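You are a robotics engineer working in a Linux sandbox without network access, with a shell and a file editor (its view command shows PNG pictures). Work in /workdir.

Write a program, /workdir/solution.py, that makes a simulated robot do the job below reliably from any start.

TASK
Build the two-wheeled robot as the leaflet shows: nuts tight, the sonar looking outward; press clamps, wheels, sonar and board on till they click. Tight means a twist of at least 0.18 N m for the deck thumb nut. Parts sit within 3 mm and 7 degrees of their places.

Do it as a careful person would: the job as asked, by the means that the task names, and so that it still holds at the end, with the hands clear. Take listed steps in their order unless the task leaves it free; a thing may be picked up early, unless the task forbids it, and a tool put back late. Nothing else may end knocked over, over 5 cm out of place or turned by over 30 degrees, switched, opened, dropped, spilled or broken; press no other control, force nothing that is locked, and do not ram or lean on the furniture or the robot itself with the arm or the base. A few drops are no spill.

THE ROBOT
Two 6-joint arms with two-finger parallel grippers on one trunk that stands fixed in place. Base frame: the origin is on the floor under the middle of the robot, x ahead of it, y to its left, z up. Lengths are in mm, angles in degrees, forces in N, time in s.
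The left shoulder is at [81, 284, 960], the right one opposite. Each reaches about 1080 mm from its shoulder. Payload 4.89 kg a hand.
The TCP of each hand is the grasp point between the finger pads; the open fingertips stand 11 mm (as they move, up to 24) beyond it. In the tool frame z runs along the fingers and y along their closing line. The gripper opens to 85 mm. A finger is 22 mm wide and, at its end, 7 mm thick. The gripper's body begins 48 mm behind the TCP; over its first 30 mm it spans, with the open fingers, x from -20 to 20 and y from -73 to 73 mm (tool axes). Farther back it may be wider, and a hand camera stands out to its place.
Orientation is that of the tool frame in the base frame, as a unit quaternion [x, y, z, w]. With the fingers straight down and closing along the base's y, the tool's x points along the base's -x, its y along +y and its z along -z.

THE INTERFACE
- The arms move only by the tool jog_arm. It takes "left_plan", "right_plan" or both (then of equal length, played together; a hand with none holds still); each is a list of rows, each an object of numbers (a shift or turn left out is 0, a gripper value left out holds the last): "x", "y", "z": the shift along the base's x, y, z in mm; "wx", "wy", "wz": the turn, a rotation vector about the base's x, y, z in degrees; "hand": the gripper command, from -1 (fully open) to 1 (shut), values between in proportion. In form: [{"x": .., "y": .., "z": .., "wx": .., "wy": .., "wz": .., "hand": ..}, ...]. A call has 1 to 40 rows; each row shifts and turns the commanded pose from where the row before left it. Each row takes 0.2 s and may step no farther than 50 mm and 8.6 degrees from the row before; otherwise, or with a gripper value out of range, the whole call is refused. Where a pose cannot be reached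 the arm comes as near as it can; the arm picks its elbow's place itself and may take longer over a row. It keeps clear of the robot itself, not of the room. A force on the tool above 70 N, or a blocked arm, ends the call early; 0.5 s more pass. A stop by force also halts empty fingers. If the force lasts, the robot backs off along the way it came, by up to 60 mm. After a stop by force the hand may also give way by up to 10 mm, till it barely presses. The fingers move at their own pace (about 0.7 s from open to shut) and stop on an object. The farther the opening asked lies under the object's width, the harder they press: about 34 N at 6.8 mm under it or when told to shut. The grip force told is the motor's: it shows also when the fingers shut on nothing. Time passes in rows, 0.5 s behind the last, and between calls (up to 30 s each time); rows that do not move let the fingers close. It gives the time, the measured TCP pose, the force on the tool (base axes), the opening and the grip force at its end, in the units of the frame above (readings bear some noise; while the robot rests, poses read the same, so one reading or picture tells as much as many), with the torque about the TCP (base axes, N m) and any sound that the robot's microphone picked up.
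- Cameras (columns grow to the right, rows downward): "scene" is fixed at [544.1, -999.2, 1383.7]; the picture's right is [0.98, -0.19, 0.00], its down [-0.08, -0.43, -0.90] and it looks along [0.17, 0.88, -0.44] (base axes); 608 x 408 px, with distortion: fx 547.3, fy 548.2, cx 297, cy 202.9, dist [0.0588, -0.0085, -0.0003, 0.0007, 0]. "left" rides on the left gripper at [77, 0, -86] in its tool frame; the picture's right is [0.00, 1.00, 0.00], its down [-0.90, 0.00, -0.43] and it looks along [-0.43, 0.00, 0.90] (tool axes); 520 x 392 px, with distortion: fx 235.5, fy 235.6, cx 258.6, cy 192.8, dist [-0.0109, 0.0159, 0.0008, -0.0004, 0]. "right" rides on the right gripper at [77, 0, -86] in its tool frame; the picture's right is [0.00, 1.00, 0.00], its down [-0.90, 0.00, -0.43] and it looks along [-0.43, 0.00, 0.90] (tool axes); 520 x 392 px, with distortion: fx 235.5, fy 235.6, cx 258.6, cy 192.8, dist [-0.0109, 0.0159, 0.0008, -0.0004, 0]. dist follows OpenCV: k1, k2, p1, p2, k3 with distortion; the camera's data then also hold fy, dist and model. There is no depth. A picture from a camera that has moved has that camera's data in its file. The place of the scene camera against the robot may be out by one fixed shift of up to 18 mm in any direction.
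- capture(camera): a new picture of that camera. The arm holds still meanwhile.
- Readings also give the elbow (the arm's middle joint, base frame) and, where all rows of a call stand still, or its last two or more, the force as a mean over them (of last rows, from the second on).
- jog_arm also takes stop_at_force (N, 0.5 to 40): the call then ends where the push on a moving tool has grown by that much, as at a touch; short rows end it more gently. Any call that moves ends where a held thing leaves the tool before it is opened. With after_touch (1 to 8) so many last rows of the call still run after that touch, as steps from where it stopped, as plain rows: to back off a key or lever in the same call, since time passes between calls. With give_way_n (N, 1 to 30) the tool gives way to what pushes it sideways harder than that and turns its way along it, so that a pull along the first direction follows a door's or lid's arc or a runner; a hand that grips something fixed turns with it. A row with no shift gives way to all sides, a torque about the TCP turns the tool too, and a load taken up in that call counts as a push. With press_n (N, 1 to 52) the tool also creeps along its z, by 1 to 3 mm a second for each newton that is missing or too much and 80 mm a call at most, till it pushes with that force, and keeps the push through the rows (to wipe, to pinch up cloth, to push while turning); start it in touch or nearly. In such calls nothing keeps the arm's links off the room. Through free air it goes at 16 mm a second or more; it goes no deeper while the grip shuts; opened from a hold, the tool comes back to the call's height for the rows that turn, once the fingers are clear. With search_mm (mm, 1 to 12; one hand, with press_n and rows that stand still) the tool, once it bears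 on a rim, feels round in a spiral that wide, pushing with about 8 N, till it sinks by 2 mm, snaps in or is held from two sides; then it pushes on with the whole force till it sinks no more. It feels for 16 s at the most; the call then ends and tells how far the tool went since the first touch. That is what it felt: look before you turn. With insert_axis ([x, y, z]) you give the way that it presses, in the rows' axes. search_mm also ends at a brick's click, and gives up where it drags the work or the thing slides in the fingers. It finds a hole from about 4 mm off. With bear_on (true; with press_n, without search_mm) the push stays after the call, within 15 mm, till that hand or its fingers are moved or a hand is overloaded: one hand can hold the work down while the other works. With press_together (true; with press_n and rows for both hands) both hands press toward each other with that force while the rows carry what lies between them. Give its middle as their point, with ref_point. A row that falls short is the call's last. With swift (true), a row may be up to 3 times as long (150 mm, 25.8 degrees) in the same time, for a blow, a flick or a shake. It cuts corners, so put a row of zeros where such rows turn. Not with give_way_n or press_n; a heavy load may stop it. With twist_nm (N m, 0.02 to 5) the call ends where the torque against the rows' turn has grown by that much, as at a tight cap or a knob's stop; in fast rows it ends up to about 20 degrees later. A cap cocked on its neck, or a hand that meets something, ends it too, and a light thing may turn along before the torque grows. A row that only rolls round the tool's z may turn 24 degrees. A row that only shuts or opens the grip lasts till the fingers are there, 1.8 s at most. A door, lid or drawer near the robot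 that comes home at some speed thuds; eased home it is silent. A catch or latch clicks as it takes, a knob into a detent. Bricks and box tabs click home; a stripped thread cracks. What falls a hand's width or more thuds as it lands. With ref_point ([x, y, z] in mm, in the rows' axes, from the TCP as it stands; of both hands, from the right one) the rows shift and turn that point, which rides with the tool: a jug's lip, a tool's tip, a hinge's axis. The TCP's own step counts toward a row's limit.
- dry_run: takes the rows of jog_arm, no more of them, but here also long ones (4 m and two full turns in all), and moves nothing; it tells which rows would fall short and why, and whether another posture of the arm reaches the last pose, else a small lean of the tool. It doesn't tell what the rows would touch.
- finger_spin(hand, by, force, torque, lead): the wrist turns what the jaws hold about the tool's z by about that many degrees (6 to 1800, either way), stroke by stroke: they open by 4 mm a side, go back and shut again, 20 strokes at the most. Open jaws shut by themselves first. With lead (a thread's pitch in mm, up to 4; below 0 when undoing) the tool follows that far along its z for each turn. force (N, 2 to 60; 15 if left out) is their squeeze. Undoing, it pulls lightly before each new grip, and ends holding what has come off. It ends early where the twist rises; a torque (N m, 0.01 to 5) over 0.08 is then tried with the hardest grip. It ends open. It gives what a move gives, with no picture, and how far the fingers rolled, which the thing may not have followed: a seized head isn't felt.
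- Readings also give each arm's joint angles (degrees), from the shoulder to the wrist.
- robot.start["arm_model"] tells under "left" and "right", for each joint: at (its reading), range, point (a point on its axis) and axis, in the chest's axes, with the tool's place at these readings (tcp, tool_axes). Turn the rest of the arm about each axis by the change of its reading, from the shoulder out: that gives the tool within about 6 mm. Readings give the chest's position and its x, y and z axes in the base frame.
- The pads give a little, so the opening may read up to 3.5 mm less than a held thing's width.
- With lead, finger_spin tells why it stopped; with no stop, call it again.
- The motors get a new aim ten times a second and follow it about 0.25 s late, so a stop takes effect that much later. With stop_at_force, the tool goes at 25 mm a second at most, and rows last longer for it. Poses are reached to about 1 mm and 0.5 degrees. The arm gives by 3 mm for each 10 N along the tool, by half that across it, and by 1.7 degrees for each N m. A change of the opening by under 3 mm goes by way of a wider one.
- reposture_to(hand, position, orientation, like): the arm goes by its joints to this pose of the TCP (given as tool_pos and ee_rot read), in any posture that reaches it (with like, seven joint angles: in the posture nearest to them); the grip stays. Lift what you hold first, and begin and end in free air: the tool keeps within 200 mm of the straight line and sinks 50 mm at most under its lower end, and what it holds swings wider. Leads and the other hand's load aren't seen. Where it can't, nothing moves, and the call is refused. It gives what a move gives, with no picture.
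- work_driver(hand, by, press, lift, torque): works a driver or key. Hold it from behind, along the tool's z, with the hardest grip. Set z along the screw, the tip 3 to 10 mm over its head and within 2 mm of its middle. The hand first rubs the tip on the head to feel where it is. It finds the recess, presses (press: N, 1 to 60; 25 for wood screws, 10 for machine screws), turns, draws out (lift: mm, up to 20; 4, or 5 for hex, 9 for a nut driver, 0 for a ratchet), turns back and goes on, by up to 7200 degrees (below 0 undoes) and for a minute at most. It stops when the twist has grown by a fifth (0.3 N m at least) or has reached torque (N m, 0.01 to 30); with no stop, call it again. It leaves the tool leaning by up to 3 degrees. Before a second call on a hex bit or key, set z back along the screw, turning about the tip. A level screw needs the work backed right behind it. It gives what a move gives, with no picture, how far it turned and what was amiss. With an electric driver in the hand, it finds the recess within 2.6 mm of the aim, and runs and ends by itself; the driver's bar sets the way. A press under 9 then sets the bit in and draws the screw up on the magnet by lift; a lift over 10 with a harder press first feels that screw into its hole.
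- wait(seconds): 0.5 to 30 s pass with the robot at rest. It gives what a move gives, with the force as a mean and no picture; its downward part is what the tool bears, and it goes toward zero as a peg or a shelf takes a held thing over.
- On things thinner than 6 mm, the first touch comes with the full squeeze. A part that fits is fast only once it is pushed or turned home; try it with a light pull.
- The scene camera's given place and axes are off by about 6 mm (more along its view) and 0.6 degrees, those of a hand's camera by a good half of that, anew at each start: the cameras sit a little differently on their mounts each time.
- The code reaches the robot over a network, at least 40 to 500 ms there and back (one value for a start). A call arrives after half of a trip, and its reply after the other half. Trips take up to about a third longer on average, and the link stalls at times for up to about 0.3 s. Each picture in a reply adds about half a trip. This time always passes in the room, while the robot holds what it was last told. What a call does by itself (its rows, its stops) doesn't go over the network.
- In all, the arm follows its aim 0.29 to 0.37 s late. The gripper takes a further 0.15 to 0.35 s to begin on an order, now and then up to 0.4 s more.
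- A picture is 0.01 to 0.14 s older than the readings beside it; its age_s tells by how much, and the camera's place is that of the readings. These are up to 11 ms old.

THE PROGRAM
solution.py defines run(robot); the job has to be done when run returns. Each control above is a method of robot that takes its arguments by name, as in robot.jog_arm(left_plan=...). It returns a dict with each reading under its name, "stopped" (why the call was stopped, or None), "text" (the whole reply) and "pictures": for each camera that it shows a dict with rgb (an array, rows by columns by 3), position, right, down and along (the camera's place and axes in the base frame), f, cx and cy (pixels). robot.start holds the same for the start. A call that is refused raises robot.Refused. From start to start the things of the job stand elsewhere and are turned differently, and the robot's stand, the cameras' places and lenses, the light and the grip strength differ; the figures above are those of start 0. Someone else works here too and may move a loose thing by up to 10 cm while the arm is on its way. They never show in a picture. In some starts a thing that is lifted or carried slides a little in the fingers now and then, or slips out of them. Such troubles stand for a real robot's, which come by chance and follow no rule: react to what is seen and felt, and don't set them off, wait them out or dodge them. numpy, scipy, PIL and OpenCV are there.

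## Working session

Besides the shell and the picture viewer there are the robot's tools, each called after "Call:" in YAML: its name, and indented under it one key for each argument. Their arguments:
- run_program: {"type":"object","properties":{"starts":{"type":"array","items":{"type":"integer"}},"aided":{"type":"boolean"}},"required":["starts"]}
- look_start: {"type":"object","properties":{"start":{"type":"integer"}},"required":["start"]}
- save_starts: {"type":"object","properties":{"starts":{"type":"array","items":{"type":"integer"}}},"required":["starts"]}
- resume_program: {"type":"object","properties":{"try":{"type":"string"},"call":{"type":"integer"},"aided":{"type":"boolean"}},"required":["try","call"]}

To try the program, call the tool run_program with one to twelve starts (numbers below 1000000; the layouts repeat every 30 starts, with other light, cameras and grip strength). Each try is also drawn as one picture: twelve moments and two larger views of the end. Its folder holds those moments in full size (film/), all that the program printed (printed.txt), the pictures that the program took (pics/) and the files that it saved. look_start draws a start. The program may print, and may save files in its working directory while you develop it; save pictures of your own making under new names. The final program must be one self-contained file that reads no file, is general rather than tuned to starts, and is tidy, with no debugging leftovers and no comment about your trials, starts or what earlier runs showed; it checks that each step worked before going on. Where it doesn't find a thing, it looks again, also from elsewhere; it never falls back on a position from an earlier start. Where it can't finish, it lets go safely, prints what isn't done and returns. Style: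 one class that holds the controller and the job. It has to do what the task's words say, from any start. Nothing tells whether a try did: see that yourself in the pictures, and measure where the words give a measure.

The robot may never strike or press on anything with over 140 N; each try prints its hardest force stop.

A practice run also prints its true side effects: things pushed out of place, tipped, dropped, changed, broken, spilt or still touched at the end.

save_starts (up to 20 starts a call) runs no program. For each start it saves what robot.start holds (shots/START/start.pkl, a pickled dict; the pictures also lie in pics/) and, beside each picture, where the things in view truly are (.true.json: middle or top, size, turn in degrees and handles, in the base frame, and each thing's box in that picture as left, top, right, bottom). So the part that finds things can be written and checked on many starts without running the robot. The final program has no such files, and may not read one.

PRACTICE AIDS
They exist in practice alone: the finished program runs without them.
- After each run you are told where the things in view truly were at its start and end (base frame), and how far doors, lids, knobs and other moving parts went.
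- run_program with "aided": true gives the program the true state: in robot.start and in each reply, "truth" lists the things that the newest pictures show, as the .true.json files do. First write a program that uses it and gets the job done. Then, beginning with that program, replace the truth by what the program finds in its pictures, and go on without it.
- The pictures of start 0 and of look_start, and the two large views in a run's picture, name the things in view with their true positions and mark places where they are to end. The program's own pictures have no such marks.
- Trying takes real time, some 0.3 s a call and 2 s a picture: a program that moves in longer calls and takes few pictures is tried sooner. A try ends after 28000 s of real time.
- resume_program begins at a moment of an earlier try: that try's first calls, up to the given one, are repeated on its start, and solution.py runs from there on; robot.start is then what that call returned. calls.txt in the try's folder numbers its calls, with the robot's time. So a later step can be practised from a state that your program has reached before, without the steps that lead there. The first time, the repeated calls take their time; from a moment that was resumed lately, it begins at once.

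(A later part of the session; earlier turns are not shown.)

```bash
cd /workdir && ls && wc -l solution.py src/*.py && cat dev/mk.sh && nproc && uptime
```

```text
dev
pics
runs
shots
solution.py
src
start0
  1549 solution.py
   330 src/a_geo.py
   361 src/b_vis.py
   169 src/c_plan.py
   689 src/d_job.py
  3098 total
#!/bin/bash
# mk.sh [STOP|final]
cd /workdir
if [ "$1" = final ]; then cat src/[a-d]_*.py > solution.py; else (cat src/[a-d]_*.py dev/hook.py; echo "STOP = '$1'") > solution.py; fi
python -c "import ast;ast.parse(open('solution.py').read())"; wc -l solution.py
2
 13:31:00 up  1:30,  0 users,  load average: 0.00, 0.00, 0.00
```

```bash
cd /workdir && cat src/a_geo.py
```

```text
"""Builds the two-wheeled robot of the leaflet.

Every part is a small solid model. The models are fitted to the edges in the hand cameras'
pictures, and they serve to plan grips and paths that touch nothing else.
Lengths are in mm and angles in degrees. Poses are 4 x 4 matrices in the table's frame,
which has the base's x and y, and z = 0 on the table top.
"""
import functools
import itertools
from types import SimpleNamespace as Record

import cv2
import numpy as np
from scipy.spatial import ConvexHull
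from scipy.spatial.transform import Rotation

EX, EY, EZ = np.eye(3)
TABLE_HEIGHT = 740.0
TRAY_FLOOR = 4.0
CELL = 2.0
BELIEVABLE, CONVINCING = 0.45, 0.66
DAZZLED = 0.4
HANDS = ('left', 'right')
SIDES = {'left': 1, 'right': -1}


# ---------------------------------------------------------------- poses

def unit(v):
    return v / np.maximum(np.linalg.norm(v, axis=-1, keepdims=True), 1e-9)


def pose(place=(0, 0, 0), axes=np.eye(3)):
    T = np.eye(4)
    T[:3, :3], T[:3, 3] = axes, place
    return T


def shift(x=0.0, y=0.0, z=0.0):
    return pose((x, y, z))


def turn(axis, angle=1.0):
    return pose(axes=cv2.Rodrigues(np.radians(angle) * np.asarray(axis, float))[0])


def twist(v):
    """A shift (first three numbers) and a rotation vector (last three) as a pose."""
    return pose(v[:3]) @ turn(v[3:])


def inverse(T):
    return pose(-T[:3, 3] @ T[:3, :3], T[:3, :3].T)


def moved(T, points):
    return points @ T[:3, :3].T + T[:3, 3]


def rotation_vector(R):
    return np.degrees(Rotation.from_matrix(R[:3, :3]).as_rotvec())


def distance(A, B):
    return np.linalg.norm(A[:3, 3] - B[:3, 3])


def angle_between(a, b):
    return np.degrees(np.arccos(np.clip(a @ b, -1, 1)))


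def heading(T):
    return np.degrees(np.arctan2(T[1, 0], T[0, 0]))


def flattened(T):
    return shift(*T[:2, 3]) @ turn(EZ, heading(T))


def swing(a, b):
    """The shortest rotation that takes the direction a to b."""
    return turn(unit(np.cross(a, b) + 1e-6 * np.cross(a, (1, 0.001, 0))), angle_between(a, b))


# ---------------------------------------------------------------- solid models

def rectangle(x, y, radius):
    arc = np.radians(np.linspace(0, 90, 6))
    corner = np.c_[x - radius + radius * np.cos(arc), y - radius + radius * np.sin(arc)]
    return np.vstack([corner, corner[::-1] * (-1, 1), -corner, corner[::-1] * (1, -1)])


def circle(radius, a=0.0, b=0.0):
    arc = np.linspace(0, 2 * np.pi, 12 if radius < 4 else 24, endpoint=False)
    return np.c_[a + radius * np.cos(arc), b + radius * np.sin(arc)]


def ring(outline, level, axis=2):
    return np.roll(np.c_[outline, np.full(len(outline), level)], (axis + 1) % 3, axis=1)


def prism(outline, low, high, axis=2):
    return np.vstack([ring(outline, low, axis), ring(outline, high, axis)])


def box(xs, ys, zs):
    return np.array(list(itertools.product(xs, ys, zs)), float)


def bevelled_box(xs, ys, zs, bevel):
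    limits = np.sort([xs, ys, zs])
    return np.vstack([box(*limits + np.outer(inward, (1, -1))) for inward in bevel * (1 - np.eye(3))])


def both(size, middle=0.0):
    return middle - size, middle + size


def model(solids, lines=(), step=1.5):
    """A model from convex solids (corners, colour) and closed lines drawn on them (corners, normal)."""
    planes, edges, spots, colours = [], [], [], []

    def add_edge(a, b, left, right, drawn):
        count = max(1, round(np.linalg.norm(b - a) / step))
        sharp = drawn or left @ right < 0.8
        edges.extend(np.r_[a + (b - a) * (i + 0.5) / count, unit(b - a), left, right, sharp] for i in range(count))

    chance = np.random.default_rng(0)
    for corners, colour in solids:
        hull = ConvexHull(corners)
        normals = hull.equations[:, :3]
        planes.append(np.unique(hull.equations.round(4), axis=0))
        for i, (triangle, neighbours) in enumerate(zip(hull.simplices, hull.neighbors)):
            for k, j in enumerate(neighbours):
                if j > i and normals[i] @ normals[j] < 0.9999:
                    add_edge(*corners[np.delete(triangle, k)], normals[i], normals[j], False)
            a, b, c = corners[triangle]
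            count = chance.poisson(np.linalg.norm(np.cross(b - a, c - a)) / (10 * step ** 2)) if colour else 0
            spots.extend(np.r_[mix @ corners[triangle], normals[i]] for mix in chance.dirichlet((1, 1, 1), count))
            colours += [colour] * count
    for line, normal in lines:
        for a, b in zip(line, np.roll(line, -1, axis=0)):
            add_edge(a, b, normal, normal, True)
    edges, spots = np.array(edges), np.reshape(spots, (-1, 6))
    corners = np.vstack([corners for corners, _ in solids])
    middle = (corners.min(0) + corners.max(0)) / 2
    return Record(solids=solids, corners=corners, middle=middle, radius=np.linalg.norm(corners - middle, axis=1).max(),
                  probes=np.vstack([corners, edges[::2, :3]]),
                  planes=np.vstack(planes).astype(np.float32), first=np.cumsum([0] + [len(p) for p in planes[:-1]]),
                  points=edges[:, :3], tangents=edges[:, 3:6], left=edges[:, 6:9], right=edges[:, 9:12],
                  sharp=edges[:, 12] > 0, spots=spots[:, :3], normals=spots[:, 3:], colours=np.array(colours))


def body(shape, T):
    """A model at a pose."""
    return Record(shape=shape, T=T)


def middle_of(thing):
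    return moved(thing.T, thing.shape.middle)


def lowest(shape, T):
    return (shape.corners @ T[2, :3]).min() + T[2, 3]


def outside_by(shape, points):
    """How far each point lies outside the model, at least; negative within it."""
    height = shape.planes[:, :3] @ points.T.astype(np.float32) + shape.planes[:, 3:]
    return np.maximum.reduceat(height, shape.first).min(0)


def hides(shape, points, eye):
    """Which of the points the model hides from the eye."""
    height = shape.planes[:, :3] @ points.T.astype(np.float32) + shape.planes[:, 3:] + np.float32(0.05)
    rate = (shape.planes[:, :3] @ eye + shape.planes[:, 3]).astype(np.float32)[:, None] - height
    cut = -height / np.where(abs(rate) < 1e-6, np.float32(1e-6), rate)
    enter = np.maximum.reduceat(np.where(rate < -1e-6, cut, 0), shape.first)
    leave = np.minimum.reduceat(np.where(rate < -1e-6, 1, cut), shape.first)
    return (np.maximum(enter, 0) < np.minimum(leave, 1)).any(0)


def chassis_model():
    """x points to the front, where the sonar's socket is."""
    solids = [(prism(rectangle(79, 49, 16.3), 8, 12), 'red'), (box(both(6.35, 68.2), both(13.35), (12, 22)), 'black'),
              (box(both(11), both(46.5), (12, 16)), 'red'), (box(both(11), both(2.8), (16, 22)), 'red')]
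    solids += [(prism(circle(2.8, x), 12, 60), None) for x in STUDS]
    for s in (-1, 1):
        solids += [(box(both(13.5), (46.5 * s, 49 * s), (12, 22)), 'red'), (box((11 * s, 13.5 * s), both(14.2), (12, 24)), 'red'),
                   (box(both(18.4, -35), (25.9 * s, 28.4 * s), (12, 16)), 'red'),
                   (box((15.9 * s - 35, 18.4 * s - 35), both(28.4), (12, 16)), 'red')]
        solids += [(box((11 * q, 13.5 * q), (37.8 * s, 46.5 * s), (12, 24)), 'red') for q in (-1, 1)]
        solids += [(box(both(4, 63.5 * q), both(4, 35 * s), (0, 8)), None) for q in (-1, 1)]
    arrow = np.array([[0, 0], [-11, 8], [-11, 3], [-20, 3], [-20, -3], [-11, -3], [-11, -8]]) + (46.2, -28)
    mouth = rectangle(3.5, 10.5, 0.1)[::6] + (68.2, 0)
    return model(solids, [(ring(arrow, 12), EZ), (ring(mouth, 22), EZ)], 2.5)


def tray_model(side):
    """The left (1) or the right (-1) tray with its holders."""
    solids = [(box(both(125), both(110), (0, TRAY_FLOOR)), 'grey'), (prism(circle(2.8, 0, -70 * side), 4, 14), None),
              (box(both(18, -65), both(11, 70 * side), (4, 9)), None)]
    for s in (-1, 1):
        solids += [(box((122 * s, 125 * s), both(110), (4, 14)), 'grey'), (box(both(125), (107 * s, 110 * s), (4, 14)), 'grey')]
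    if side > 0:
        solids += [(box((48, 98), both(3, y), (4, 13)), None) for y in (55, -15)]
    else:
        solids.append((box(both(6.5, 75), both(14, 55), (4, 14)), None))
    return model(solids, step=4)


def leaflet_model():
    """The origin is the middle of the sheet's lower edge; x points to the back."""
    return model([(prism(np.array([[0, 0], [265, 153], [0, 200]]), -210, 210, 1), 'paper')], step=8)


STUDS = (36.0, -64.0)
MODELS = {
    'chassis': chassis_model(),
    'left tray': tray_model(1),
    'right tray': tray_model(-1),
    'leaflet': leaflet_model(),
    'next place': model([(box((0, 260), (315, 760), (0, 330)), None), (box((250, 520), (170, 760), (0, 70)), None)], step=20),
    'work zone': model([(box(both(95), both(62), (2, 70)), None), (box(both(55), both(98), (2, 70)), None)], step=10),
    'holder room': model([(box((-70, 30), both(35), (60, 250)), None)], step=20),
    'battery': model([(bevelled_box(both(14.95), both(24.95), both(10), 3), 'teal')]),
    'motor': model([(bevelled_box(both(9.9), (-2.1, 14), both(9.9), 1.1), 'yellow'), (prism(circle(9.9), -23.1, -1.5, 1), None),
                    (prism(circle(9.9), -26.9, -23.1, 1), 'black'), (prism(circle(3.3), 14, 18.2, 1), None),
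                    (np.vstack([prism(circle(2.1), 18.2, 27.9, 1), ring(circle(0.9), 29.2, 1)]), None)]),
    'clamp': model([(bevelled_box(both(14.1), both(11), (11.2, 14.2), 0.7), 'black')]
                   + [(bevelled_box((10.9 * s, 14.1 * s), both(11), both(14.2), 0.7), 'black') for s in (-1, 1)]),
    'wheel': model([(prism(circle(25.8), -8, 8, 1), 'black'), (prism(circle(19), 7, 8.1, 1), 'yellow'),
                    (prism(circle(19), -8.1, -7, 1), 'grey')]),
    'sonar': model([(box((-2.7, 0), both(22.9), both(11.4)), 'blue'), (box(both(2.5), both(10), (-23.3, -11.4)), 'black')]
                   + [(prism(circle(7.85, 12.9 * s), 0, 10.9, 0), None) for s in (-1, 1)],
                   [(ring(circle(6.2, 12.9 * s), 10.9, 0), EX) for s in (-1, 1)]),
    'pillar': model([(prism(circle(8), -16, 16), 'white')], [(ring(circle(3.3), 16 * s), EZ * s) for s in (-1, 1)]),
    'deck': model([(prism(rectangle(64, 27, 12.4), 0, 5), 'blue')]
                  + [(box(both(20.3), both(3.25, 16 * s), (5, 12)), 'black') for s in (-1, 1)],
                  [(ring(circle(3.55, x), z), normal) for x in (-50, 50) for z, normal in ((5, EZ), (0, -EZ))], 2),
    'nut': model([(prism(circle(12.7), -2.3, 7), 'brass'), (prism(circle(7.9), -7, -2.3), 'brass')],
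                 [(ring(circle(3), 7 * s), EZ * s) for s in (-1, 1)]),
    'board': model([(box(both(25), both(21), (8.3, 9.9)), 'green'), (box(both(12), both(9), (9.9, 18.8)), None)]
                   + [(box(both(17), both(1.2, 16 * s), (0, 8.3)), None) for s in (-1, 1)]),
}


def tip_length(width):
    """How far the fingertips stand beyond the TCP at an opening."""
    return np.sqrt(57.5 ** 2 - (width / 2 - 5.7) ** 2) - 33


@functools.lru_cache(maxsize=None)
def hand_model(width, whole):
    """The gripper in the tool frame; if whole, with its body and camera."""
    inner, tip = width / 2, tip_length(width)
    solids = [box(both(20), both(38), (-80, -48))]
    for s in (-1, 1):
        links = np.array([[inner + 1, tip - 36], [inner + 15, tip - 34], [inner + 30, tip - 42], [min(inner, 8), -52],
                          [63 + width / 8, -62 - width / 4], [30, -98]]) * (s, 1)
        solids += [box(both(11), (inner * s, (inner + 6.5) * s), (tip - 37.5, tip)),
                   box(both(7.5), ((inner + 6.5) * s, (inner + 12.5) * s), (tip - 45, tip - 7)), prism(links, -19, 19, 0)]
    if whole:
        solids += [prism(circle(40), -150, -80), prism(circle(50), -300, -150), box((-56, 0), both(30), (-118, -79)),
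                   box((0, 98), both(30), (-116, -81))]
    return model([(corners, None) for corners in solids], step=30)


# ---------------------------------------------------------------- the kinds of parts

def turns(axis, count):
    return [turn(axis, 360 * i / count) for i in range(count)]


def top_spots(shape, colour, T):
    return moved(T, shape.spots[(shape.colours == colour) & (shape.normals @ T[2, :3] > 0.5)])


def kind_of(name, colour, ups, likes, pinches, count=1, bored=False, believable=BELIEVABLE, leeway=3.0):
    """A kind of thing.

    ups: its axes that may point up when it lies still, the usual one first.
    likes: the turns that leave it looking the same.
    pinches: (closing axis, width, point between the pads, how far the fingertips pass that point), the best first.
    bored: whether a bore shows in its top when it stands as usual.
    believable, leeway: the least agreement of a fit, and how deep it may seem to sink into other things.
    """
    shape, grips = MODELS[name], []
    for rank, (axis, width, point, depth) in enumerate(pinches):
        for about, side, aside in itertools.product(turns(axis, 36), (1, -1), (0, -4.5, 4.5)):
            along = moved(about, -EZ if abs(axis[2]) < 0.5 else EX)
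            T = pose(point, np.c_[np.cross(side * axis, along), side * axis, along]) @ shift(aside, 0, depth - tip_length(width))
            grips.append(Record(T=T, width=width, cost=0.9 * rank + 0.6 * abs(aside)))
    rests = [shift(z=-moved(swing(up, EZ), shape.corners)[:, 2].min()) @ swing(up, EZ) for up in ups]
    marks = [Record(rest=rests[0], colour='bore', spots=ring(circle(3.3), np.ptp(shape.corners[:, 2])))] * bored
    marks += [Record(rest=rest, colour=colour, spots=top_spots(shape, colour, rest)) for rest in rests]
    return Record(name=name, shape=shape, count=count, believable=believable, leeway=leeway, rests=rests, marks=marks,
                  likes=np.array(likes), grips=grips, tools=np.array(likes) @ np.array([grip.T for grip in grips])[:, None])


def loaded(kind, riders):
    """A kind of thing with the parts that sit on it as one model; each large part's top is a further mark."""
    shape = model(kind.shape.solids + [(moved(part.seat, corners), colour) for part in riders for corners, colour in part.shape.solids], step=2.5)
    marks = [Record(rest=kind.rests[0], colour=colour, spots=top_spots(part.shape, colour, part.seat))
             for part in riders[::-1] if part.shape.radius > 30 for colour in [part.kind.marks[0].colour] if colour != 'black']
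    return Record(**{**vars(kind), 'shape': shape, 'marks': marks + kind.marks})


HALF = turns(EZ, 2)
KINDS = {kind.name: kind for kind in [
    kind_of('chassis', 'red', [EZ], [np.eye(4)],
            [(moved(about, EX), 5.6, (x, 0, 48), 10) for x in STUDS for about in turns(EZ, 8)[:4]], believable=0.25, leeway=15),
    kind_of('deck', 'blue', [EZ, -EZ], HALF, [(EY, 38.5, (0, 0, 9), 2.5), (EY, 54, (0, 0, 2.5), 3), (EY, 54, (0, 0, 2.5), 0),
                                              (EY, 38.5, (0, 0, 9), 0), (EY, 54, (0, 0, 2.5), -3)], leeway=5.6),
    kind_of('battery', 'teal', [EZ, EX, EY], [a @ b for a in HALF for b in turns(EX, 2)],
            [(EY, 50, (0, 0, 0), 3), (EX, 30, (0, 0, 0), 3), (EY, 50, (0, 0, 0), -2), (EX, 30, (0, 0, 0), -2), (EZ, 20, (0, 0, 0), 3)]),
    kind_of('board', 'green', [EZ, -EZ, EY], HALF,
            [(EY, 18, (0, 0, 14.5), 3), (EX, 24, (0, 0, 14.5), 3)]
            + [(axis, width, (0, 0, 9.1), depth) for depth in (4, 0) for axis, width in ((EY, 42), (EX, 50))]),
    kind_of('sonar', 'blue', [-EX, EX], [np.eye(4)],
            [(EY, 46, (-1.4, 0, 0), 4.5), (EY, 46, (-1.4, 0, 0), 1), (EZ, 35, (-1, 0, -6), 5), (EX, 14, (4.2, 0, 0), 5)]),
    kind_of('wheel', 'black', [EZ, EY, -EY], turns(EY, 24),
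            [(EX, 51.6, (0, 0, 0), 8), (EX, 51.6, (0, 6, 0), 4), (EX, 51.6, (0, -6, 0), 4)], 2),
    kind_of('motor', 'yellow', [EZ, EY], turns(EY, 4), [(EX, 20, (0, 3, 5), 5.5), (EX, 20, (0, 3, 5), 2)], 2),
    kind_of('clamp', 'black', [EZ, EY, EX, -EZ], HALF,
            [(EX, 28.2, (0, 0, 8), 3), (EX, 28.2, (0, 0, 8), -1), (EX, 28.2, (0, 0, 0), 0), (EY, 22, (0, 0, 8), 3)], 2),
    kind_of('nut', 'brass', [EZ, EX, -EZ], turns(EZ, 12), [(EX, 25.6, (0, 0, 2.3), depth) for depth in (5, 2, -0.5, -2.3)], 2, True),
    kind_of('pillar', 'white', [EZ, EX], [a @ b for a in turns(EZ, 12) for b in turns(EX, 2)],
            [(EX, 16, (0, 0, 8), 6), (EX, 16, (0, 0, 8), 1), (EX, 16, (0, 0, 0), -2), (EZ, 32, (0, 0, 0), 3), (EZ, 32, (0, 0, 0), -4)], 2, True),
]}
```

```bash
cd /workdir && cat src/d_job.py | sed -n 1,360p
```

```text
# ---------------------------------------------------------------- the job

def step_of(name, seat, rim, caught, clicks=False, way=-EZ):
    """A part's seat on the chassis and the way in. It may first touch a rim that far before the seat,
    and it has entered once it is less than caught from it."""
    return Record(kind=KINDS[name], seat=seat, rim=rim, caught=caught, clicks=clicks, way=way, part=None, done=False)


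def leaflet_steps():
    return [step_of('battery', shift(-35, 0, 22), 4, 2),
            *[step_of('motor', side @ shift(0, 32, 26), 8, 2.5) for side in HALF],
            *[step_of('clamp', side @ shift(0, 26, 26.3), 24, 4, True) for side in HALF],
            *[step_of('wheel', side @ shift(0, 58, 26.4), 10.5, 4, True, moved(side, -EY)) for side in HALF],
            step_of('sonar', shift(68.2, 0, 36), 9.5, 7.5, True),
            *[step_of('pillar', shift(x, 0, 28), 48, 3) for x in STUDS],
            step_of('deck', shift(-14, 0, 44), 16, 3),
            *[step_of('nut', shift(x, 0, 62), 5, 2.5) for x in STUDS],
            step_of('board', shift(-14, 0, 48.5), 7.5, 4.5, True)]


RETRY_OFFSETS = [(0, 0), (0, 0), (0, 0.9), (0, -0.9), (0.9, 0), (-0.9, 0), (1, 1), (-1, -1), (1, -1), (-1, 1), (0, 2), (0, -2), (2, 0), (-2, 0)]
TRAVEL_HEIGHT = 64
DECK_TOP, NUT_WIDTH = 49, 25.6
SNUG, TIGHT, AIMED_TWISTS = 0.08, 0.18, (0.25, 0.21, 0.21, 0.21)


class Setback(Exception):
    """Something did not go as planned; the step may be tried again."""


def other_hand(hand):
    return HANDS[1 - HANDS.index(hand)]


def nearer_hand(point):
    return 'left' if point[1] > 0 else 'right'


def round_nut(nut, hand, roll=0):
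    """The tool's pose with the fingers round a nut on its stud, their tips just above the deck."""
    return tool_at(hand, np.r_[nut.T[:2, 3], DECK_TOP + 3.5 + tip_length(NUT_WIDTH)], -EZ, roll)


class Builder:
    """Controls both arms and does the job."""

    def __init__(self, robot):
        self.robot, self.readings = robot, dict(robot.start)
        self.errors = np.zeros((2, 9))
        self.aims = {hand: self.tool(hand) for hand in HANDS}
        self.steps = leaflet_steps()
        self.fixtures, self.parts, self.last_views, self.dazzled = [], [], {}, set()
        self.middle = self.work_place = self.chassis = self.load = self.holder = None
        self.clicked, self.attempt = False, 0

    # ------------------------------------------------------------ what is known

    def told_tool(self, hand):
        return pose(self.readings[f'{hand}_tool_pos'], Rotation.from_quat(self.readings[f'{hand}_ee_rot']).as_matrix())

    def tool(self, hand):
        return pose(self.errors[HANDS.index(hand), 6:] - TABLE_HEIGHT * EZ) @ self.told_tool(hand)

    def width(self, hand):
        return self.readings[f'{hand}_width']

    def hand_body(self, hand):
        return body(hand_model(round(self.width(hand)), True), self.tool(hand))

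    def others(self, *left_out):
        return self.fixtures + [part for part in self.parts if all(part is not thing for thing in left_out)]

    def loose_parts(self):
        return [part for part in self.parts if part.seat is None and part is not self.chassis]

    def mounted_parts(self):
        return [part for part in self.parts if part.seat is not None]

    def zone(self, T=None):
        return body(MODELS['work zone'], self.chassis.T if T is None else T)

    def set_chassis(self, T):
        self.chassis.T = T
        for part in self.mounted_parts():
            part.T = T @ part.seat

    # ------------------------------------------------------------ moving

    def call(self, control, **arguments):
        """Calls a control, takes in its readings and checks that what is carried is still held."""
        try:
            reply = getattr(self.robot, control)(**arguments)
        except self.robot.Refused as refusal:
            raise Setback(f'{control} was refused: {refusal}')
        self.readings.update(reply)
        self.clicked |= 'snap' in str(reply.get('heard'))
        if reply.get('stopped') or control == 'finger_spin':
            self.aims = {hand: self.tool(hand) if f'{hand}_plan' in arguments or arguments.get('hand') == hand else self.aims[hand] for hand in HANDS}
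        if self.load:
            load = self.load
            load.part.T = self.tool(load.hand) @ load.hold
            if self.width(load.hand) < max(load.width - 6, load.width / 3):
                self.load = None
                self.aims[load.hand] = self.tool(load.hand)
                load.part.T = shift(*load.part.T[:2, 3]) @ load.part.kind.rests[0]
                raise Setback(f'the {load.part.kind.name} slipped out of the fingers')
        return reply

    def jog(self, hand, path, stride=48.0, **options):
        """Moves a tool through poses; tells whether it was stopped on the way."""
        rows, last = [], self.aims[hand]
        for T in path:
            change = np.r_[T[:3, 3] - last[:3, 3], rotation_vector(T @ inverse(last))]
            count = int(max(np.linalg.norm(change[:3]) / stride, np.linalg.norm(change[3:]) / 8.3)) + 1
            rows += [dict(zip(('x', 'y', 'z', 'wx', 'wy', 'wz'), (change / count).tolist()))] * count
            last = T
        for i in range(0, len(rows), 38):
            if self.call('jog_arm', **{f'{hand}_plan': rows[i:i + 38] + [{}, {}]}, **options)['stopped']:
                return True
        error = inverse(last) @ self.tool(hand)
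        share = 1 if np.linalg.norm(error[:3, 3]) > 8 else 0.3
        self.aims[hand] = last @ twist(share * np.r_[error[:3, 3], rotation_vector(error)])
        return False

    def move(self, hand, *path):
        """Moves through free air and checks that the tool arrives."""
        for poses in (path, path[-1:], path[-1:]):
            if self.jog(hand, poses):
                raise Setback(f'the {hand} arm was stopped: {self.readings["stopped"]}')
            if distance(self.tool(hand), path[-1]) < 1.5:
                return
        if distance(self.tool(hand), path[-1]) > 4:
            raise Setback(f'the {hand} arm fell short')

    def feel(self, hand, goal, stride, force=3):
        """Moves slowly toward a pose, till a light touch; tells how far the tool stays short of it."""
        way = unit(goal[:3, 3] - self.aims[hand][:3, 3])
        self.jog(hand, [goal], stride, stop_at_force=force)
        return (goal[:3, 3] - self.tool(hand)[:3, 3]) @ way

    def set_opening(self, hand, width):
        if abs(self.width(hand) - width) > 1.5:
            self.call('jog_arm', **{f'{hand}_plan': [{'hand': float(np.clip(1 - width / 42.5, -1, 1))}]})

    def reshape(self, hand, width):
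        """Opens or shuts the empty fingers, after rising as far as they need for it."""
        shapes = [hand_model(round(between), False) for between in np.linspace(self.width(hand), width, 4)]
        if abs(self.width(hand) - width) > 1.5:
            for height in range(0, 150, 15):
                if all(gap(shape, shift(z=height) @ self.aims[hand], self.others(), 6) >= 6 for shape in shapes):
                    break
            if height:
                self.rise(hand, height)
            self.set_opening(hand, width)

    def route(self, hand, goal, height):
        """Poses from the tool's aim to a goal, along which the hand and its load keep above a height."""
        start = self.aims[hand]
        ends = np.array([np.r_[T[:3, 3], T[:3, 2], roll_of(hand, T)] for T in (start, goal)])
        count = int(max(distance(start, goal) / 40, (angle_between(start[:3, 2], goal[:3, 2]) + abs(ends[1, 6] - ends[0, 6])) / 8)) + 2
        poses = [tool_at(hand, mix[:3], unit(mix[3:6]), mix[6]) for mix in np.linspace(*ends, count)]
        return [shift(z=max(0, height - min(lowest(moving.shape, moving.T) for moving in self.moving(hand, T)))) @ T for T in poses]

    def moving(self, hand, T):
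        """A hand and its load, if the tool were at a pose."""
        carried = [body(self.load.part.shape, T @ self.load.hold)] if self.load and self.load.hand == hand else []
        return [body(hand_model(round(self.width(hand)), True), T), *carried]

    def is_clear(self, hand, T, margin):
        things = self.others(self.load and self.load.hand == hand and self.load.part) + [self.hand_body(other_hand(hand))]
        return arm_gap(hand, T, things) > margin and all(gap(moving.shape, moving.T, things, margin) >= margin for moving in self.moving(hand, T))

    def travel(self, hand, goal):
        """Takes a tool up, over everything, and down to a goal. The other hand makes room if it is idle."""
        other = other_hand(hand)
        if not (self.holder == other or self.load and self.load.hand == other):
            self.park(other)
        self.fly(hand, goal)

    def free_path(self, hand, goal):
        """The lowest route to a goal that is clear of everything, or None."""
        for margin, height in itertools.product((15, 4), range(TRAVEL_HEIGHT, 220, 22)):
            path = self.route(hand, goal, height)
            if all(self.is_clear(hand, T, margin) for T in path):
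                return [*path, goal]

    def fly(self, hand, goal):
        path = self.free_path(hand, goal)
        if not path:
            raise Setback(f'the {hand} hand has no free way')
        self.move(hand, *path)

    def park(self, hand):
        home = tool_at(hand, np.array([440, 400 * SIDES[hand], 200.0]), -EZ, 0)
        if distance(self.tool(hand), home) > 10:
            self.fly(hand, home)

    def rise(self, hand, height):
        self.move(hand, shift(z=height) @ self.aims[hand])

    # ------------------------------------------------------------ looking

    def look(self, hand):
        view = make_view(self.call('capture', camera=hand)['pictures'][hand], hand, self.told_tool(hand), self.width(hand))
        view.other_hand = [self.hand_body(other_hand(hand))]
        aim(view, self.errors[HANDS.index(hand)])
        self.last_views[hand] = view
        if view.glare > DAZZLED:
            self.dazzled.add(hand)
        return view

    def look_at(self, hand, point, roll, far, leans=(0, 15, 30, 45)):
        """A picture with the fingers pointing at a point from about that far; they lean outward if they must."""
        outward = unit(point * (1, 1, 0) - (60, 420 * SIDES[hand], 0))
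        for further, lean, turned in itertools.product((0, 40, 90), np.radians(leans), (roll, roll / 3)):
            along = outward * np.sin(lean) - EZ * np.cos(lean)
            T = tool_at(hand, point - along * (far + further), along, turned)
            things = self.others()
            if np.isfinite(effort(hand, T)) and gap(hand_model(85, True), T, things, 20) >= 20 and arm_gap(hand, T, things) > 20:
                self.reshape(hand, 85)
                self.travel(hand, T)
                return [self.look(hand)]
        return []

    def look_clearly(self, hand, point, roll, far):
        """The same, but with the other hand if only that one's camera is not dazzled and it can get there."""
        return self.dazzled == {hand} and self.look_at(other_hand(hand), point, roll, far) or self.look_at(hand, point, roll, far)

    def scan(self, xs, ys, roll, far):
        """Pictures from above a grid of places."""
        points = [np.array([x, y, 0.0]) for i, y in enumerate(ys) for x in xs[::(-1) ** i]]
        return [view for point in points for view in self.look_clearly(nearer_hand(point), point, roll, far)]

    def scan_bench(self, roll):
        return self.scan(self.middle[0] + np.array([-120, 30, 180]), self.middle[1] + np.array([350, 115, -115, -350]), roll, 150)

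    def bench_area(self):
        return (self.middle[0] - 220, self.middle[0] + 300), both(520, self.middle[1])

    def add_parts(self, kinds, views):
        """Adds the parts of these kinds that are still missing; tells whether all are there now."""
        for kind in kinds:
            for _ in range(kind.count - sum(part.kind is kind for part in self.parts)):
                found = search(kind, views, self.bench_area(), self.others())
                if found:
                    self.parts.append(Record(kind=kind, shape=kind.shape, T=found.T, seat=None))
        return all(sum(part.kind is kind for part in self.parts) == kind.count for kind in kinds)

    def set_fixtures(self, views):
        trays = find_trays(views, ((400, 1100), (-640, 600)))
        if not trays:
            raise Setback('the trays are not to be seen')
        self.middle = (trays[0].T[:3, 3] + trays[1].T[:3, 3]) / 2
        self.fixtures = [*trays, body(MODELS['next place'], pose(trays[0].T[:3, 3])), *filter(None, [find_leaflet(views, self.middle)])]

    def survey(self):
        """Finds the trays, the leaflet and all the parts, and calibrates the cameras on the chassis."""
        self.parts, self.fixtures, self.chassis = [], [], None
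        views = self.scan([570, 770], [130, -130], 30 * self.attempt, 200)
        self.set_fixtures(views)
        views += self.scan_bench(0)
        self.set_fixtures(views)
        if not (self.add_parts([KINDS['chassis']], views) or self.add_parts([KINDS['chassis']], self.scan_bench(60))):
            raise Setback('the chassis is not to be seen')
        self.chassis = self.parts[0]
        self.calibrate_cameras()
        for view in views:
            aim(view, self.errors[HANDS.index(view.hand)])
        for fixture in self.fixtures[:2]:
            fixture.T = flat_fit(fixture.shape, fixture.T, views).T
        for roll in (60, -60):
            if self.add_parts(KINDS.values(), views):
                return
            views += self.scan_bench(roll)
        self.add_parts(KINDS.values(), views)

    def calibrate_cameras(self):
        for _ in range(3):
            point = middle_of(self.chassis)
            views = [view for hand in HANDS[::-1] for roll, leans in ((-85, (0, 15, 30)), (0, (35, 20)), (85, (0, 15, 30)))
                     for view in self.look_at(hand, point, roll, 90, leans)]
            found = flat_fit(self.chassis.shape, self.chassis.T, views)
            errors = calibrate(views, self.errors, [found])
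            if min(agreement(found.shape, found.T, [view]) for view in views) > BELIEVABLE:
                self.errors, self.chassis.T = errors, found.T
                self.aims = {hand: self.tool(hand) for hand in HANDS}
                return
            self.inspect(self.chassis, nearer_hand(point))
        raise Setback('the cameras do not agree on the chassis')

    def refine(self, part, views):
        """Fits a loose part to the views; tells whether the newest of them shows it there."""
        if part is self.chassis and self.mounted_parts():
            return self.follow_chassis(views)
        others = self.others(part)
        found = close_fit(part.shape, part.T, views, others)
        found = levelled(part.kind, polish(part.shape, found, views, others) if found.merit > 0.3 else found, views, others)
        found.merit = agreement(part.shape, found.T, views[:2], others)
        gone = views[-1].glare < DAZZLED and edge_agreement(part.shape, found.T, views[-1], others)[0] < 0.35
        if gone or credit(part.kind, found, others) < BELIEVABLE:
            return False
        part.T = yellow_side_found(part.shape, found.T, views, others) if part.kind.name == 'wheel' else found.T
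        return True

    def follow_chassis(self, views):
        """Fits the chassis, with what is on it, to the views; tells whether they show it there."""
        others = self.others(self.chassis)
        found = flat_fit(self.chassis.shape, self.chassis.T, views, others)
        if min(found.merit, agreement(found.shape, found.T, views[-1:], others) + 0.05) < BELIEVABLE:
            return False
        self.set_chassis(found.T)
        return True

    def inspect(self, part, hand):
        """Looks closely at a part from two sides. If it has gone, looks for it around there, then on the whole bench."""
        riders = self.mounted_parts() if part is self.chassis else []
        for attempt in range(4):
            point = middle_of(part)
            views = self.look_clearly(hand, point, -50, 85) + self.look_clearly(hand, point, 50, 85)
            if views and self.refine(part, views):
                return views
            kind, others = loaded(part.kind, riders) if riders else part.kind, self.others(part, *riders)
            area = both(150, point[0]), both(150, point[1])
            found = attempt == 0 and search(kind, views, area, others)
            if not found:
                views += self.scan(both(50, point[0]), both(60, point[1]), 30 * attempt, 150)
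                found = search(kind, views, area, others, (2, 14, 30, 50))
            found = found or search(kind, views + self.scan_bench(30 * attempt), self.bench_area(), others)
            if found:
                part.T = found.T
                self.set_chassis(self.chassis.T)
                hand = nearer_hand(middle_of(part))
        raise Setback(f'the {part.kind.name} is not to be seen')

    def refine_hold(self, views):
        """Fits the carried part to both hands' pictures, in case it has slid in the fingers."""
        load, tool = self.load, self.tool(self.load.hand)
        load.part.T = slid_fit(load.part, tool @ shift(z=tip_length(load.width) - 5), views, self.others(load.part))
        load.hold = inverse(tool) @ load.part.T

    def watch(self, hand, busy):
        """Brings a hand's camera to where it sees the carried part from the side."""
        part, carrier, things = self.load.part, self.load.hand, self.others() + busy
        eye = view_from(self.last_views[carrier], self.tool(carrier)).camera[:3, 3]
        view = view_from(self.last_views[hand], self.tool(hand))
        view.fingers, view.other_hand = hand_model(85, False), [self.hand_body(carrier)]
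        self.reshape(hand, 85)
        for T in watching_poses(view, part, eye, self.others(part)):
            path = gap(hand_model(85, True), T, things, 18) >= 18 and arm_gap(hand, T, things) > 25 and self.free_path(hand, T)
            if path:
                return self.move(hand, *path)
        raise Setback('the other hand finds no place to look from')

    # ------------------------------------------------------------ picking and placing

    def close_on(self, hand, T, width):
        """Lowers the open fingers to a pose and shuts them; checks that they hold something that wide."""
        self.move(hand, shift(z=18) @ T)
```

```bash
cd /workdir && cat src/d_job.py | sed -n 360,700p
```

```text
        self.move(hand, shift(z=18) @ T)
        if self.feel(hand, T, 3) > 2.5:
            self.rise(hand, 30)
            raise Setback('the fingers met something on their way down')
        opening = self.width(hand)
        self.set_opening(hand, -5)
        if not max(width - 4.5, width / 3) < self.width(hand) < width + 2.5:
            self.let_go(hand, opening)
            raise Setback('the fingers did not close on the part')

    def let_go(self, hand, opening):
        self.load = None if self.load and self.load.hand == hand else self.load
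        self.set_opening(hand, opening)
        self.rise(hand, 35)

    def pick(self, part, plan, views):
        """Grips a part as planned; tells whether it was still there."""
        hand, grip = plan.hand, plan.grip
        self.reshape(hand, plan.pick.opening)
        self.travel(hand, shift(z=35) @ plan.pick.T)
        before = part.T
        if not self.refine(part, views + [self.look(hand)]) or distance(part.T, before) > 2.5 or np.linalg.norm(rotation_vector(inverse(before) @ part.T)) > 30:
            return False
        part.T = part.T @ part.kind.likes[plan.pick.like]
        self.close_on(hand, part.T @ grip.T, grip.width)
        hold = inverse(grip.T)
        hold[[0, 2], 3] = (inverse(self.tool(hand)) @ part.T)[[0, 2], 3]
        hold = hold @ inverse(part.kind.likes[plan.put.like])
        self.load = Record(hand=hand, part=part, hold=hold, width=grip.width, opening=plan.put.opening, origin=self.tool(hand) @ hold)
        self.jog(hand, [shift(z=25) @ self.aims[hand]], 10)
        return True

    def tool_for(self, target):
        """Where the tool must be for its load to be at a target."""
        return target @ inverse(self.load.hold)

    def put_down(self, target):
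        load = self.load
        self.travel(load.hand, shift(z=16) @ self.tool_for(target))
        self.feel(load.hand, shift(z=-4) @ self.tool_for(target), 2.5)
        self.let_go(load.hand, load.opening)

    def fetch(self, part, goal=None, reserved=()):
        """Picks a part up with a grip that suits its goal, by way of a free spot if need be.
        With no goal, it is only moved to a free spot outside the reserved room."""
        for _ in range(7):
            plan = goal and plan_move(part, goal, self.others(part))
            views = self.inspect(part, plan.hand if plan else nearer_hand(middle_of(part)))
            others, spot = self.others(part), None
            plan = goal and plan_move(part, goal, others)
            if not plan and can_be_gripped(part, others) and part is not self.chassis:
                spots = free_spots(part, self.middle, [*others, *reserved, self.zone(), self.zone(self.work_place)])
                spot, plan = plan_stopover(part, goal, list(itertools.islice(spots, 12)), others)
            if not plan and not reserved and self.make_room(part):
                continue
            if not plan:
                raise Setback(f'the {part.kind.name} cannot be gripped')
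            if self.pick(part, plan, views):
                if spot is not None:
                    self.put_down(spot)
                if spot is None or not goal:
                    return
        raise Setback(f'the {part.kind.name} could not be picked up')

    def make_room(self, part):
        """Moves away a loose neighbour that may keep the fingers from a part; tells whether there was one."""
        near = [other for other in self.loose_parts() if other is not part and apart(part.shape, part.T, [other], 45) < 45
                and can_be_gripped(other, self.others(other))]
        if near:
            neighbour = min(near, key=lambda other: (not can_be_gripped(part, self.others(part, other)), apart(part.shape, part.T, [other], 45)))
            self.fetch(neighbour, reserved=[self.zone(shift(*middle_of(part)[:2]))])
        return bool(near)

    # ------------------------------------------------------------ building

    def in_the_way(self, T):
        return [part for part in self.loose_parts() if gap(part.shape, shift(z=3) @ part.T, [self.zone(T)], 1) <= 0]

    def stands_at(self, T):
        """Whether the chassis stands flat on the table, at about that pose."""
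        error = inverse(T) @ self.chassis.T
        return distance(T, self.chassis.T) < 12 and abs(heading(error)) < 10 and error[2, 3] < 2.5 and angle_between(error[:3, 2], EZ) < 2

    def choose_work_place(self):
        """A pose for the chassis between the trays, its front toward the robot, in good reach and with few parts in the way."""
        def cost(T):
            cramped = gap(MODELS['work zone'], shift(z=4) @ T, self.fixtures, 1) <= 0 or T[0, 3] - self.middle[0] > 15 or abs(heading(T)) < 160
            return (len(self.in_the_way(T)) + 0.8 * (not self.stands_at(T)) + 10 * cramped + max(0, T[0, 3] - 700) / 12
                    + max(0, 600 - T[0, 3]) / 80 + abs(T[1, 3] - self.middle[1]) / 100)
        places = [pose(self.middle + (x, y, 0)) @ turn(EZ, 180) for x in range(-115, 11, 12) for y in (-12, 0, 12)]
        return min([flattened(self.chassis.T), *places], key=cost)

    def prepare(self):
        """Puts the chassis where both hands can work on it, with no loose part close by."""
        self.work_place = self.choose_work_place()
        for part in self.in_the_way(self.work_place):
            self.fetch(part)
        if not self.stands_at(self.work_place):
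            self.fetch(self.chassis, goal_at(self.work_place))
            self.put_down(self.work_place)
            self.inspect(self.chassis, nearer_hand(self.middle))
            if not self.stands_at(self.work_place):
                raise Setback('the chassis does not stand flat in its place')

    def steady(self, hand, base, points, busy):
        """Holds the chassis down with the shut fingertips, at one of its points on a base part,
        clear of the poses that the other hand will take."""
        fingers, things, before = hand_model(0, True), self.others(), self.chassis.T
        self.reshape(hand, 0)
        stances = [T for T in pressing_poses(hand, moved(before, np.array(points, float))) if arm_gap(hand, T, things + busy) > 20
                   and gap(fingers, T, self.others(base), 3) >= 3 and gap(fingers, shift(z=7) @ T, things, 4) >= 4]
        for room, T in itertools.product((30, 18, 8), stances):
            if all(apart(fingers, near, busy, room) >= room for near in (T, backed_off(T))) and self.free_path(hand, backed_off(T)):
                break
        else:
            raise Setback('the chassis cannot be held')
        self.fly(hand, backed_off(T))
        if not self.follow_chassis([self.look(hand)]):
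            raise Setback('the chassis has moved')
        T, self.holder = self.chassis.T @ inverse(before) @ T, hand
        self.move(hand, shift(z=7) @ T)
        if abs(self.feel(hand, shift(z=-4) @ T, 2) - 4) > 3:
            raise Setback('the fingers did not find the chassis')
        self.call('jog_arm', **{f'{hand}_plan': [{}] * 8}, press_n=20, bear_on=True, insert_axis=[0, 0, -1])

    def stop_steadying(self):
        if self.holder:
            hand, self.holder = self.holder, None
            self.aims[hand] = self.tool(hand)
            self.jog(hand, [shift(z=10) @ self.aims[hand], shift(z=10) @ backed_off(self.aims[hand])], 8)
            self.aims[hand] = self.tool(hand)

    def press(self, hand, way):
        """Pushes harder step by step, till the part clicks."""
        for _ in range(14):
            if self.clicked or -way @ self.readings[f'{hand}_ft_force'] > 22:
                break
            self.jog(hand, [pose(way) @ self.aims[hand]])
        return self.clicked

    def insert(self, step):
        """Brings the carried part before its seat, lines it up by the camera and pushes it home."""
        hand, helper = self.load.hand, other_hand(self.load.hand)
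        sideways = np.array([EX, np.cross(EX, step.way)])

        def before_seat(ahead, offset=(0, 0)):
            return self.tool_for(self.chassis.T @ pose(offset @ sideways - ahead * step.way) @ step.seat)

        def line_up():
            views = [self.look(hand), self.look(helper)]
            if not self.holder:
                self.refine_hold(views)
            if not self.follow_chassis(views):
                raise Setback('the chassis has moved')

        self.travel(hand, shift(z=8) @ before_seat(step.rim + 8))
        busy = [body(hand_model(round(self.load.opening), True), T) for T in (before_seat(0), shift(z=35) @ before_seat(0), self.tool(hand))]
        self.watch(helper, busy)
        if step.kind.name == 'wheel':
            line_up()
            self.steady(helper, self.steps[0].part, [(-35, -8 * np.sign(step.seat[1, 3]), 32)], busy)
        self.clicked = False
        for tries, offset in enumerate(RETRY_OFFSETS):
            line_up()
            self.move(hand, before_seat(step.rim + 3.5, offset))
            force = (6 if self.holder else 3) + min(tries / 2, 3)
            short = self.feel(hand, before_seat(-2, offset), 1.5 + step.rim / 20, force) - 2
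            if self.clicked or short < step.caught and (not step.clicks or self.press(hand, self.chassis.T[:3, :3] @ step.way)):
                return
            self.jog(hand, [before_seat(step.rim + 3.5, offset)], 6)
        raise Setback(f'the {step.kind.name} does not go in')

    def is_seated(self, part, hand):
        """Tells by the cameras whether a part lies in its seat."""
        views = [self.look(hand), self.look(other_hand(hand))]
        for roll in (-60, 60, None):
            if self.follow_chassis(views):
                others = self.others(part)
                T = fit(part.shape, part.T, views, (1, 1, 1, 2, 2, 2), others)
                error = inverse(part.T) @ T
                if (agreement(part.shape, T, views, others) > BELIEVABLE and np.linalg.norm(error[:3, 3]) < 2.2
                        and np.linalg.norm(rotation_vector(error)) < 5):
                    return True
            if roll is not None:
                views += self.look_at(hand, middle_of(part), roll, 95)
        return False

    def choose_part(self, step, target):
        """The loose part that suits a step best; the bench is searched again if none is known."""
        if not any(part.kind is step.kind for part in self.loose_parts()):
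            self.add_parts([step.kind], self.scan_bench(25 * self.attempt - 50))
        choice = [part for part in self.loose_parts() if part.kind is step.kind]
        if not choice:
            raise Setback(f'no {step.kind.name} was found')
        twins = [other for other in self.steps if other.kind is step.kind and other.part is None and other is not step]
        return min(choice, key=lambda part: distance(part.T, target) - sum(distance(part.T, self.chassis.T @ twin.seat) for twin in twins))

    def goal_of(self, step):
        """Where a step's part goes. A wheel is brought by the hand on its side, which leaves the other room to hold the chassis."""
        T = self.chassis.T @ step.seat
        if step.kind.name != 'wheel':
            return goal_at(T)
        room = body(MODELS['holder room'], self.chassis.T @ shift(y=-45 * np.sign(step.seat[1, 3])))
        return goal_at(T, [nearer_hand(T[:3, 3] - self.chassis.T[:3, 3])], [room])

    def mount(self, step):
        goal = self.goal_of(step)
        part = self.choose_part(step, goal.T)
        self.fetch(part, goal)
        hand = self.load.hand
        self.insert(step)
        self.let_go(hand, self.load.opening)
        self.stop_steadying()
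        part.seat = step.seat
        self.set_chassis(self.chassis.T)
        if not (step.clicks or self.is_seated(part, hand)):
            part.seat = None
            raise Setback(f'the {part.kind.name} does not lie in its seat')
        step.part = part

    def grip_nut(self, nut, hand, roll):
        """Looks from above where a nut is, and shuts the fingers on it."""
        self.reshape(hand, 60)
        self.travel(hand, shift(z=38) @ round_nut(nut, hand, roll))
        if not self.follow_chassis([self.look(hand)]):
            raise Setback('the chassis has moved')
        self.set_opening(hand, 38)
        self.close_on(hand, round_nut(nut, hand, roll), NUT_WIDTH)

    def spin(self, nut, hand, roll, angles, torque):
        """Spins a nut by one angle after the other; tells whether the twist rose to the torque on the way."""
        self.grip_nut(nut, hand, roll)
        for angle in angles:
            reason = self.call('finger_spin', hand=hand, by=angle, lead=1, force=25, torque=torque)['stopped'] or ''
            if reason:
                break
            self.move(hand, round_nut(nut, hand, roll))
        self.let_go(hand, 40)
        return 'torque asked' in reason

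    def slow_strokes(self, nut, hand, roll, torque):
        """Turns a nut on with the hardest grip; tells whether the twist rose to the torque.
        A weak grip slips before that, but each stroke still takes the nut a little farther."""
        self.grip_nut(nut, hand, roll)
        for stroke in range(4):
            if stroke:
                self.set_opening(hand, 38)
                self.move(hand, round_nut(nut, hand, roll))
                self.set_opening(hand, -5)
            if self.jog(hand, [self.aims[hand] @ turn(EZ, 1.5 * i) for i in range(1, 39)], twist_nm=torque):
                break
        reason = self.readings['stopped'] or ''
        self.let_go(hand, 40)
        return 'torque grew' in reason

    def nip_up(self, nut, hand):
        """Tightens a nut that is down on the deck; gives the twist that it withstood, or None.
        The pads stand along the line to the holding hand, so that the chassis cannot swing round that hand."""
        line = self.tool(self.holder)[:3, 3] - nut.T[:3, 3]
        roll = 28 + min(range(-90, 91, 10), key=lambda roll: abs(round_nut(nut, hand, roll)[:3, 1] @ line))
        for torque in AIMED_TWISTS:
            if self.slow_strokes(nut, hand, roll, torque):
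                return torque
        return TIGHT if self.spin(nut, hand, roll, [60] * 3, TIGHT) else None

    def tighten(self, nut):
        """Spins a nut down its stud and nips it up, while the other hand holds the chassis."""
        hand = sorted(HANDS, key=lambda hand: effort(hand, round_nut(nut, hand)))[self.attempt % 2]
        corners = [(x, y, 12) for x in ((-66, -60) if nut.seat[0, 3] > 0 else (48, 56)) for y in both(39)]
        strokes = [body(hand_model(40, True), round_nut(nut, hand, roll)) for roll in range(-150, 126, 25)]
        self.park(hand)
        self.steady(other_hand(hand), self.chassis, corners, strokes)
        if not self.spin(nut, hand, 0, [600] * 5, SNUG) and self.attempt < 2:
            raise Setback('the nut does not come down on the deck')
        nut.seat = shift(*nut.seat[:2, 3], DECK_TOP + 7)
        torque = self.nip_up(nut, hand)
        self.stop_steadying()
        if not self.is_seated(nut, hand) or not torque and self.attempt < 2:
            raise Setback('the nut is not tight on the deck')
        print(f'A nut withstood {torque} N m.' if torque else f'Not sure: the fingers slip on a nut before {TIGHT} N m.')

    def do_step(self, step):
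        if step.part is None:
            self.mount(step)
        if step.kind.name == 'nut':
            self.tighten(step.part)
        step.done = True

    def free_hands(self):
        """Puts what is carried back where it lay, and lets go of the chassis."""
        if self.load:
            self.put_down(self.load.origin)
        self.stop_steadying()

    def persist(self, action, *arguments):
        """Does something, and after a setback puts things in order and does it again."""
        for self.attempt in range(8):
            try:
                self.free_hands()
                if self.attempt and self.chassis:
                    self.inspect(self.chassis, nearer_hand(middle_of(self.chassis)))
                return action(*arguments)
            except Setback as setback:
                print(f'Setback: {setback}.')
        raise Setback('too many setbacks')

    def build(self):
        try:
            self.persist(self.survey)
            self.persist(self.prepare)
            for step in self.steps:
                self.persist(self.do_step, step)
        except Setback:
            print('Not done:', ', '.join(step.kind.name for step in self.steps if not step.done))
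        self.withdraw()

    def withdraw(self):
        """Lets go of everything and takes both hands away from the work."""
        for _ in range(3):
            try:
                self.free_hands()
                for hand in HANDS:
                    self.park(hand)
                return
            except Setback as setback:
                print(f'Setback: {setback}.')


def run(robot):
    Builder(robot).build()
```

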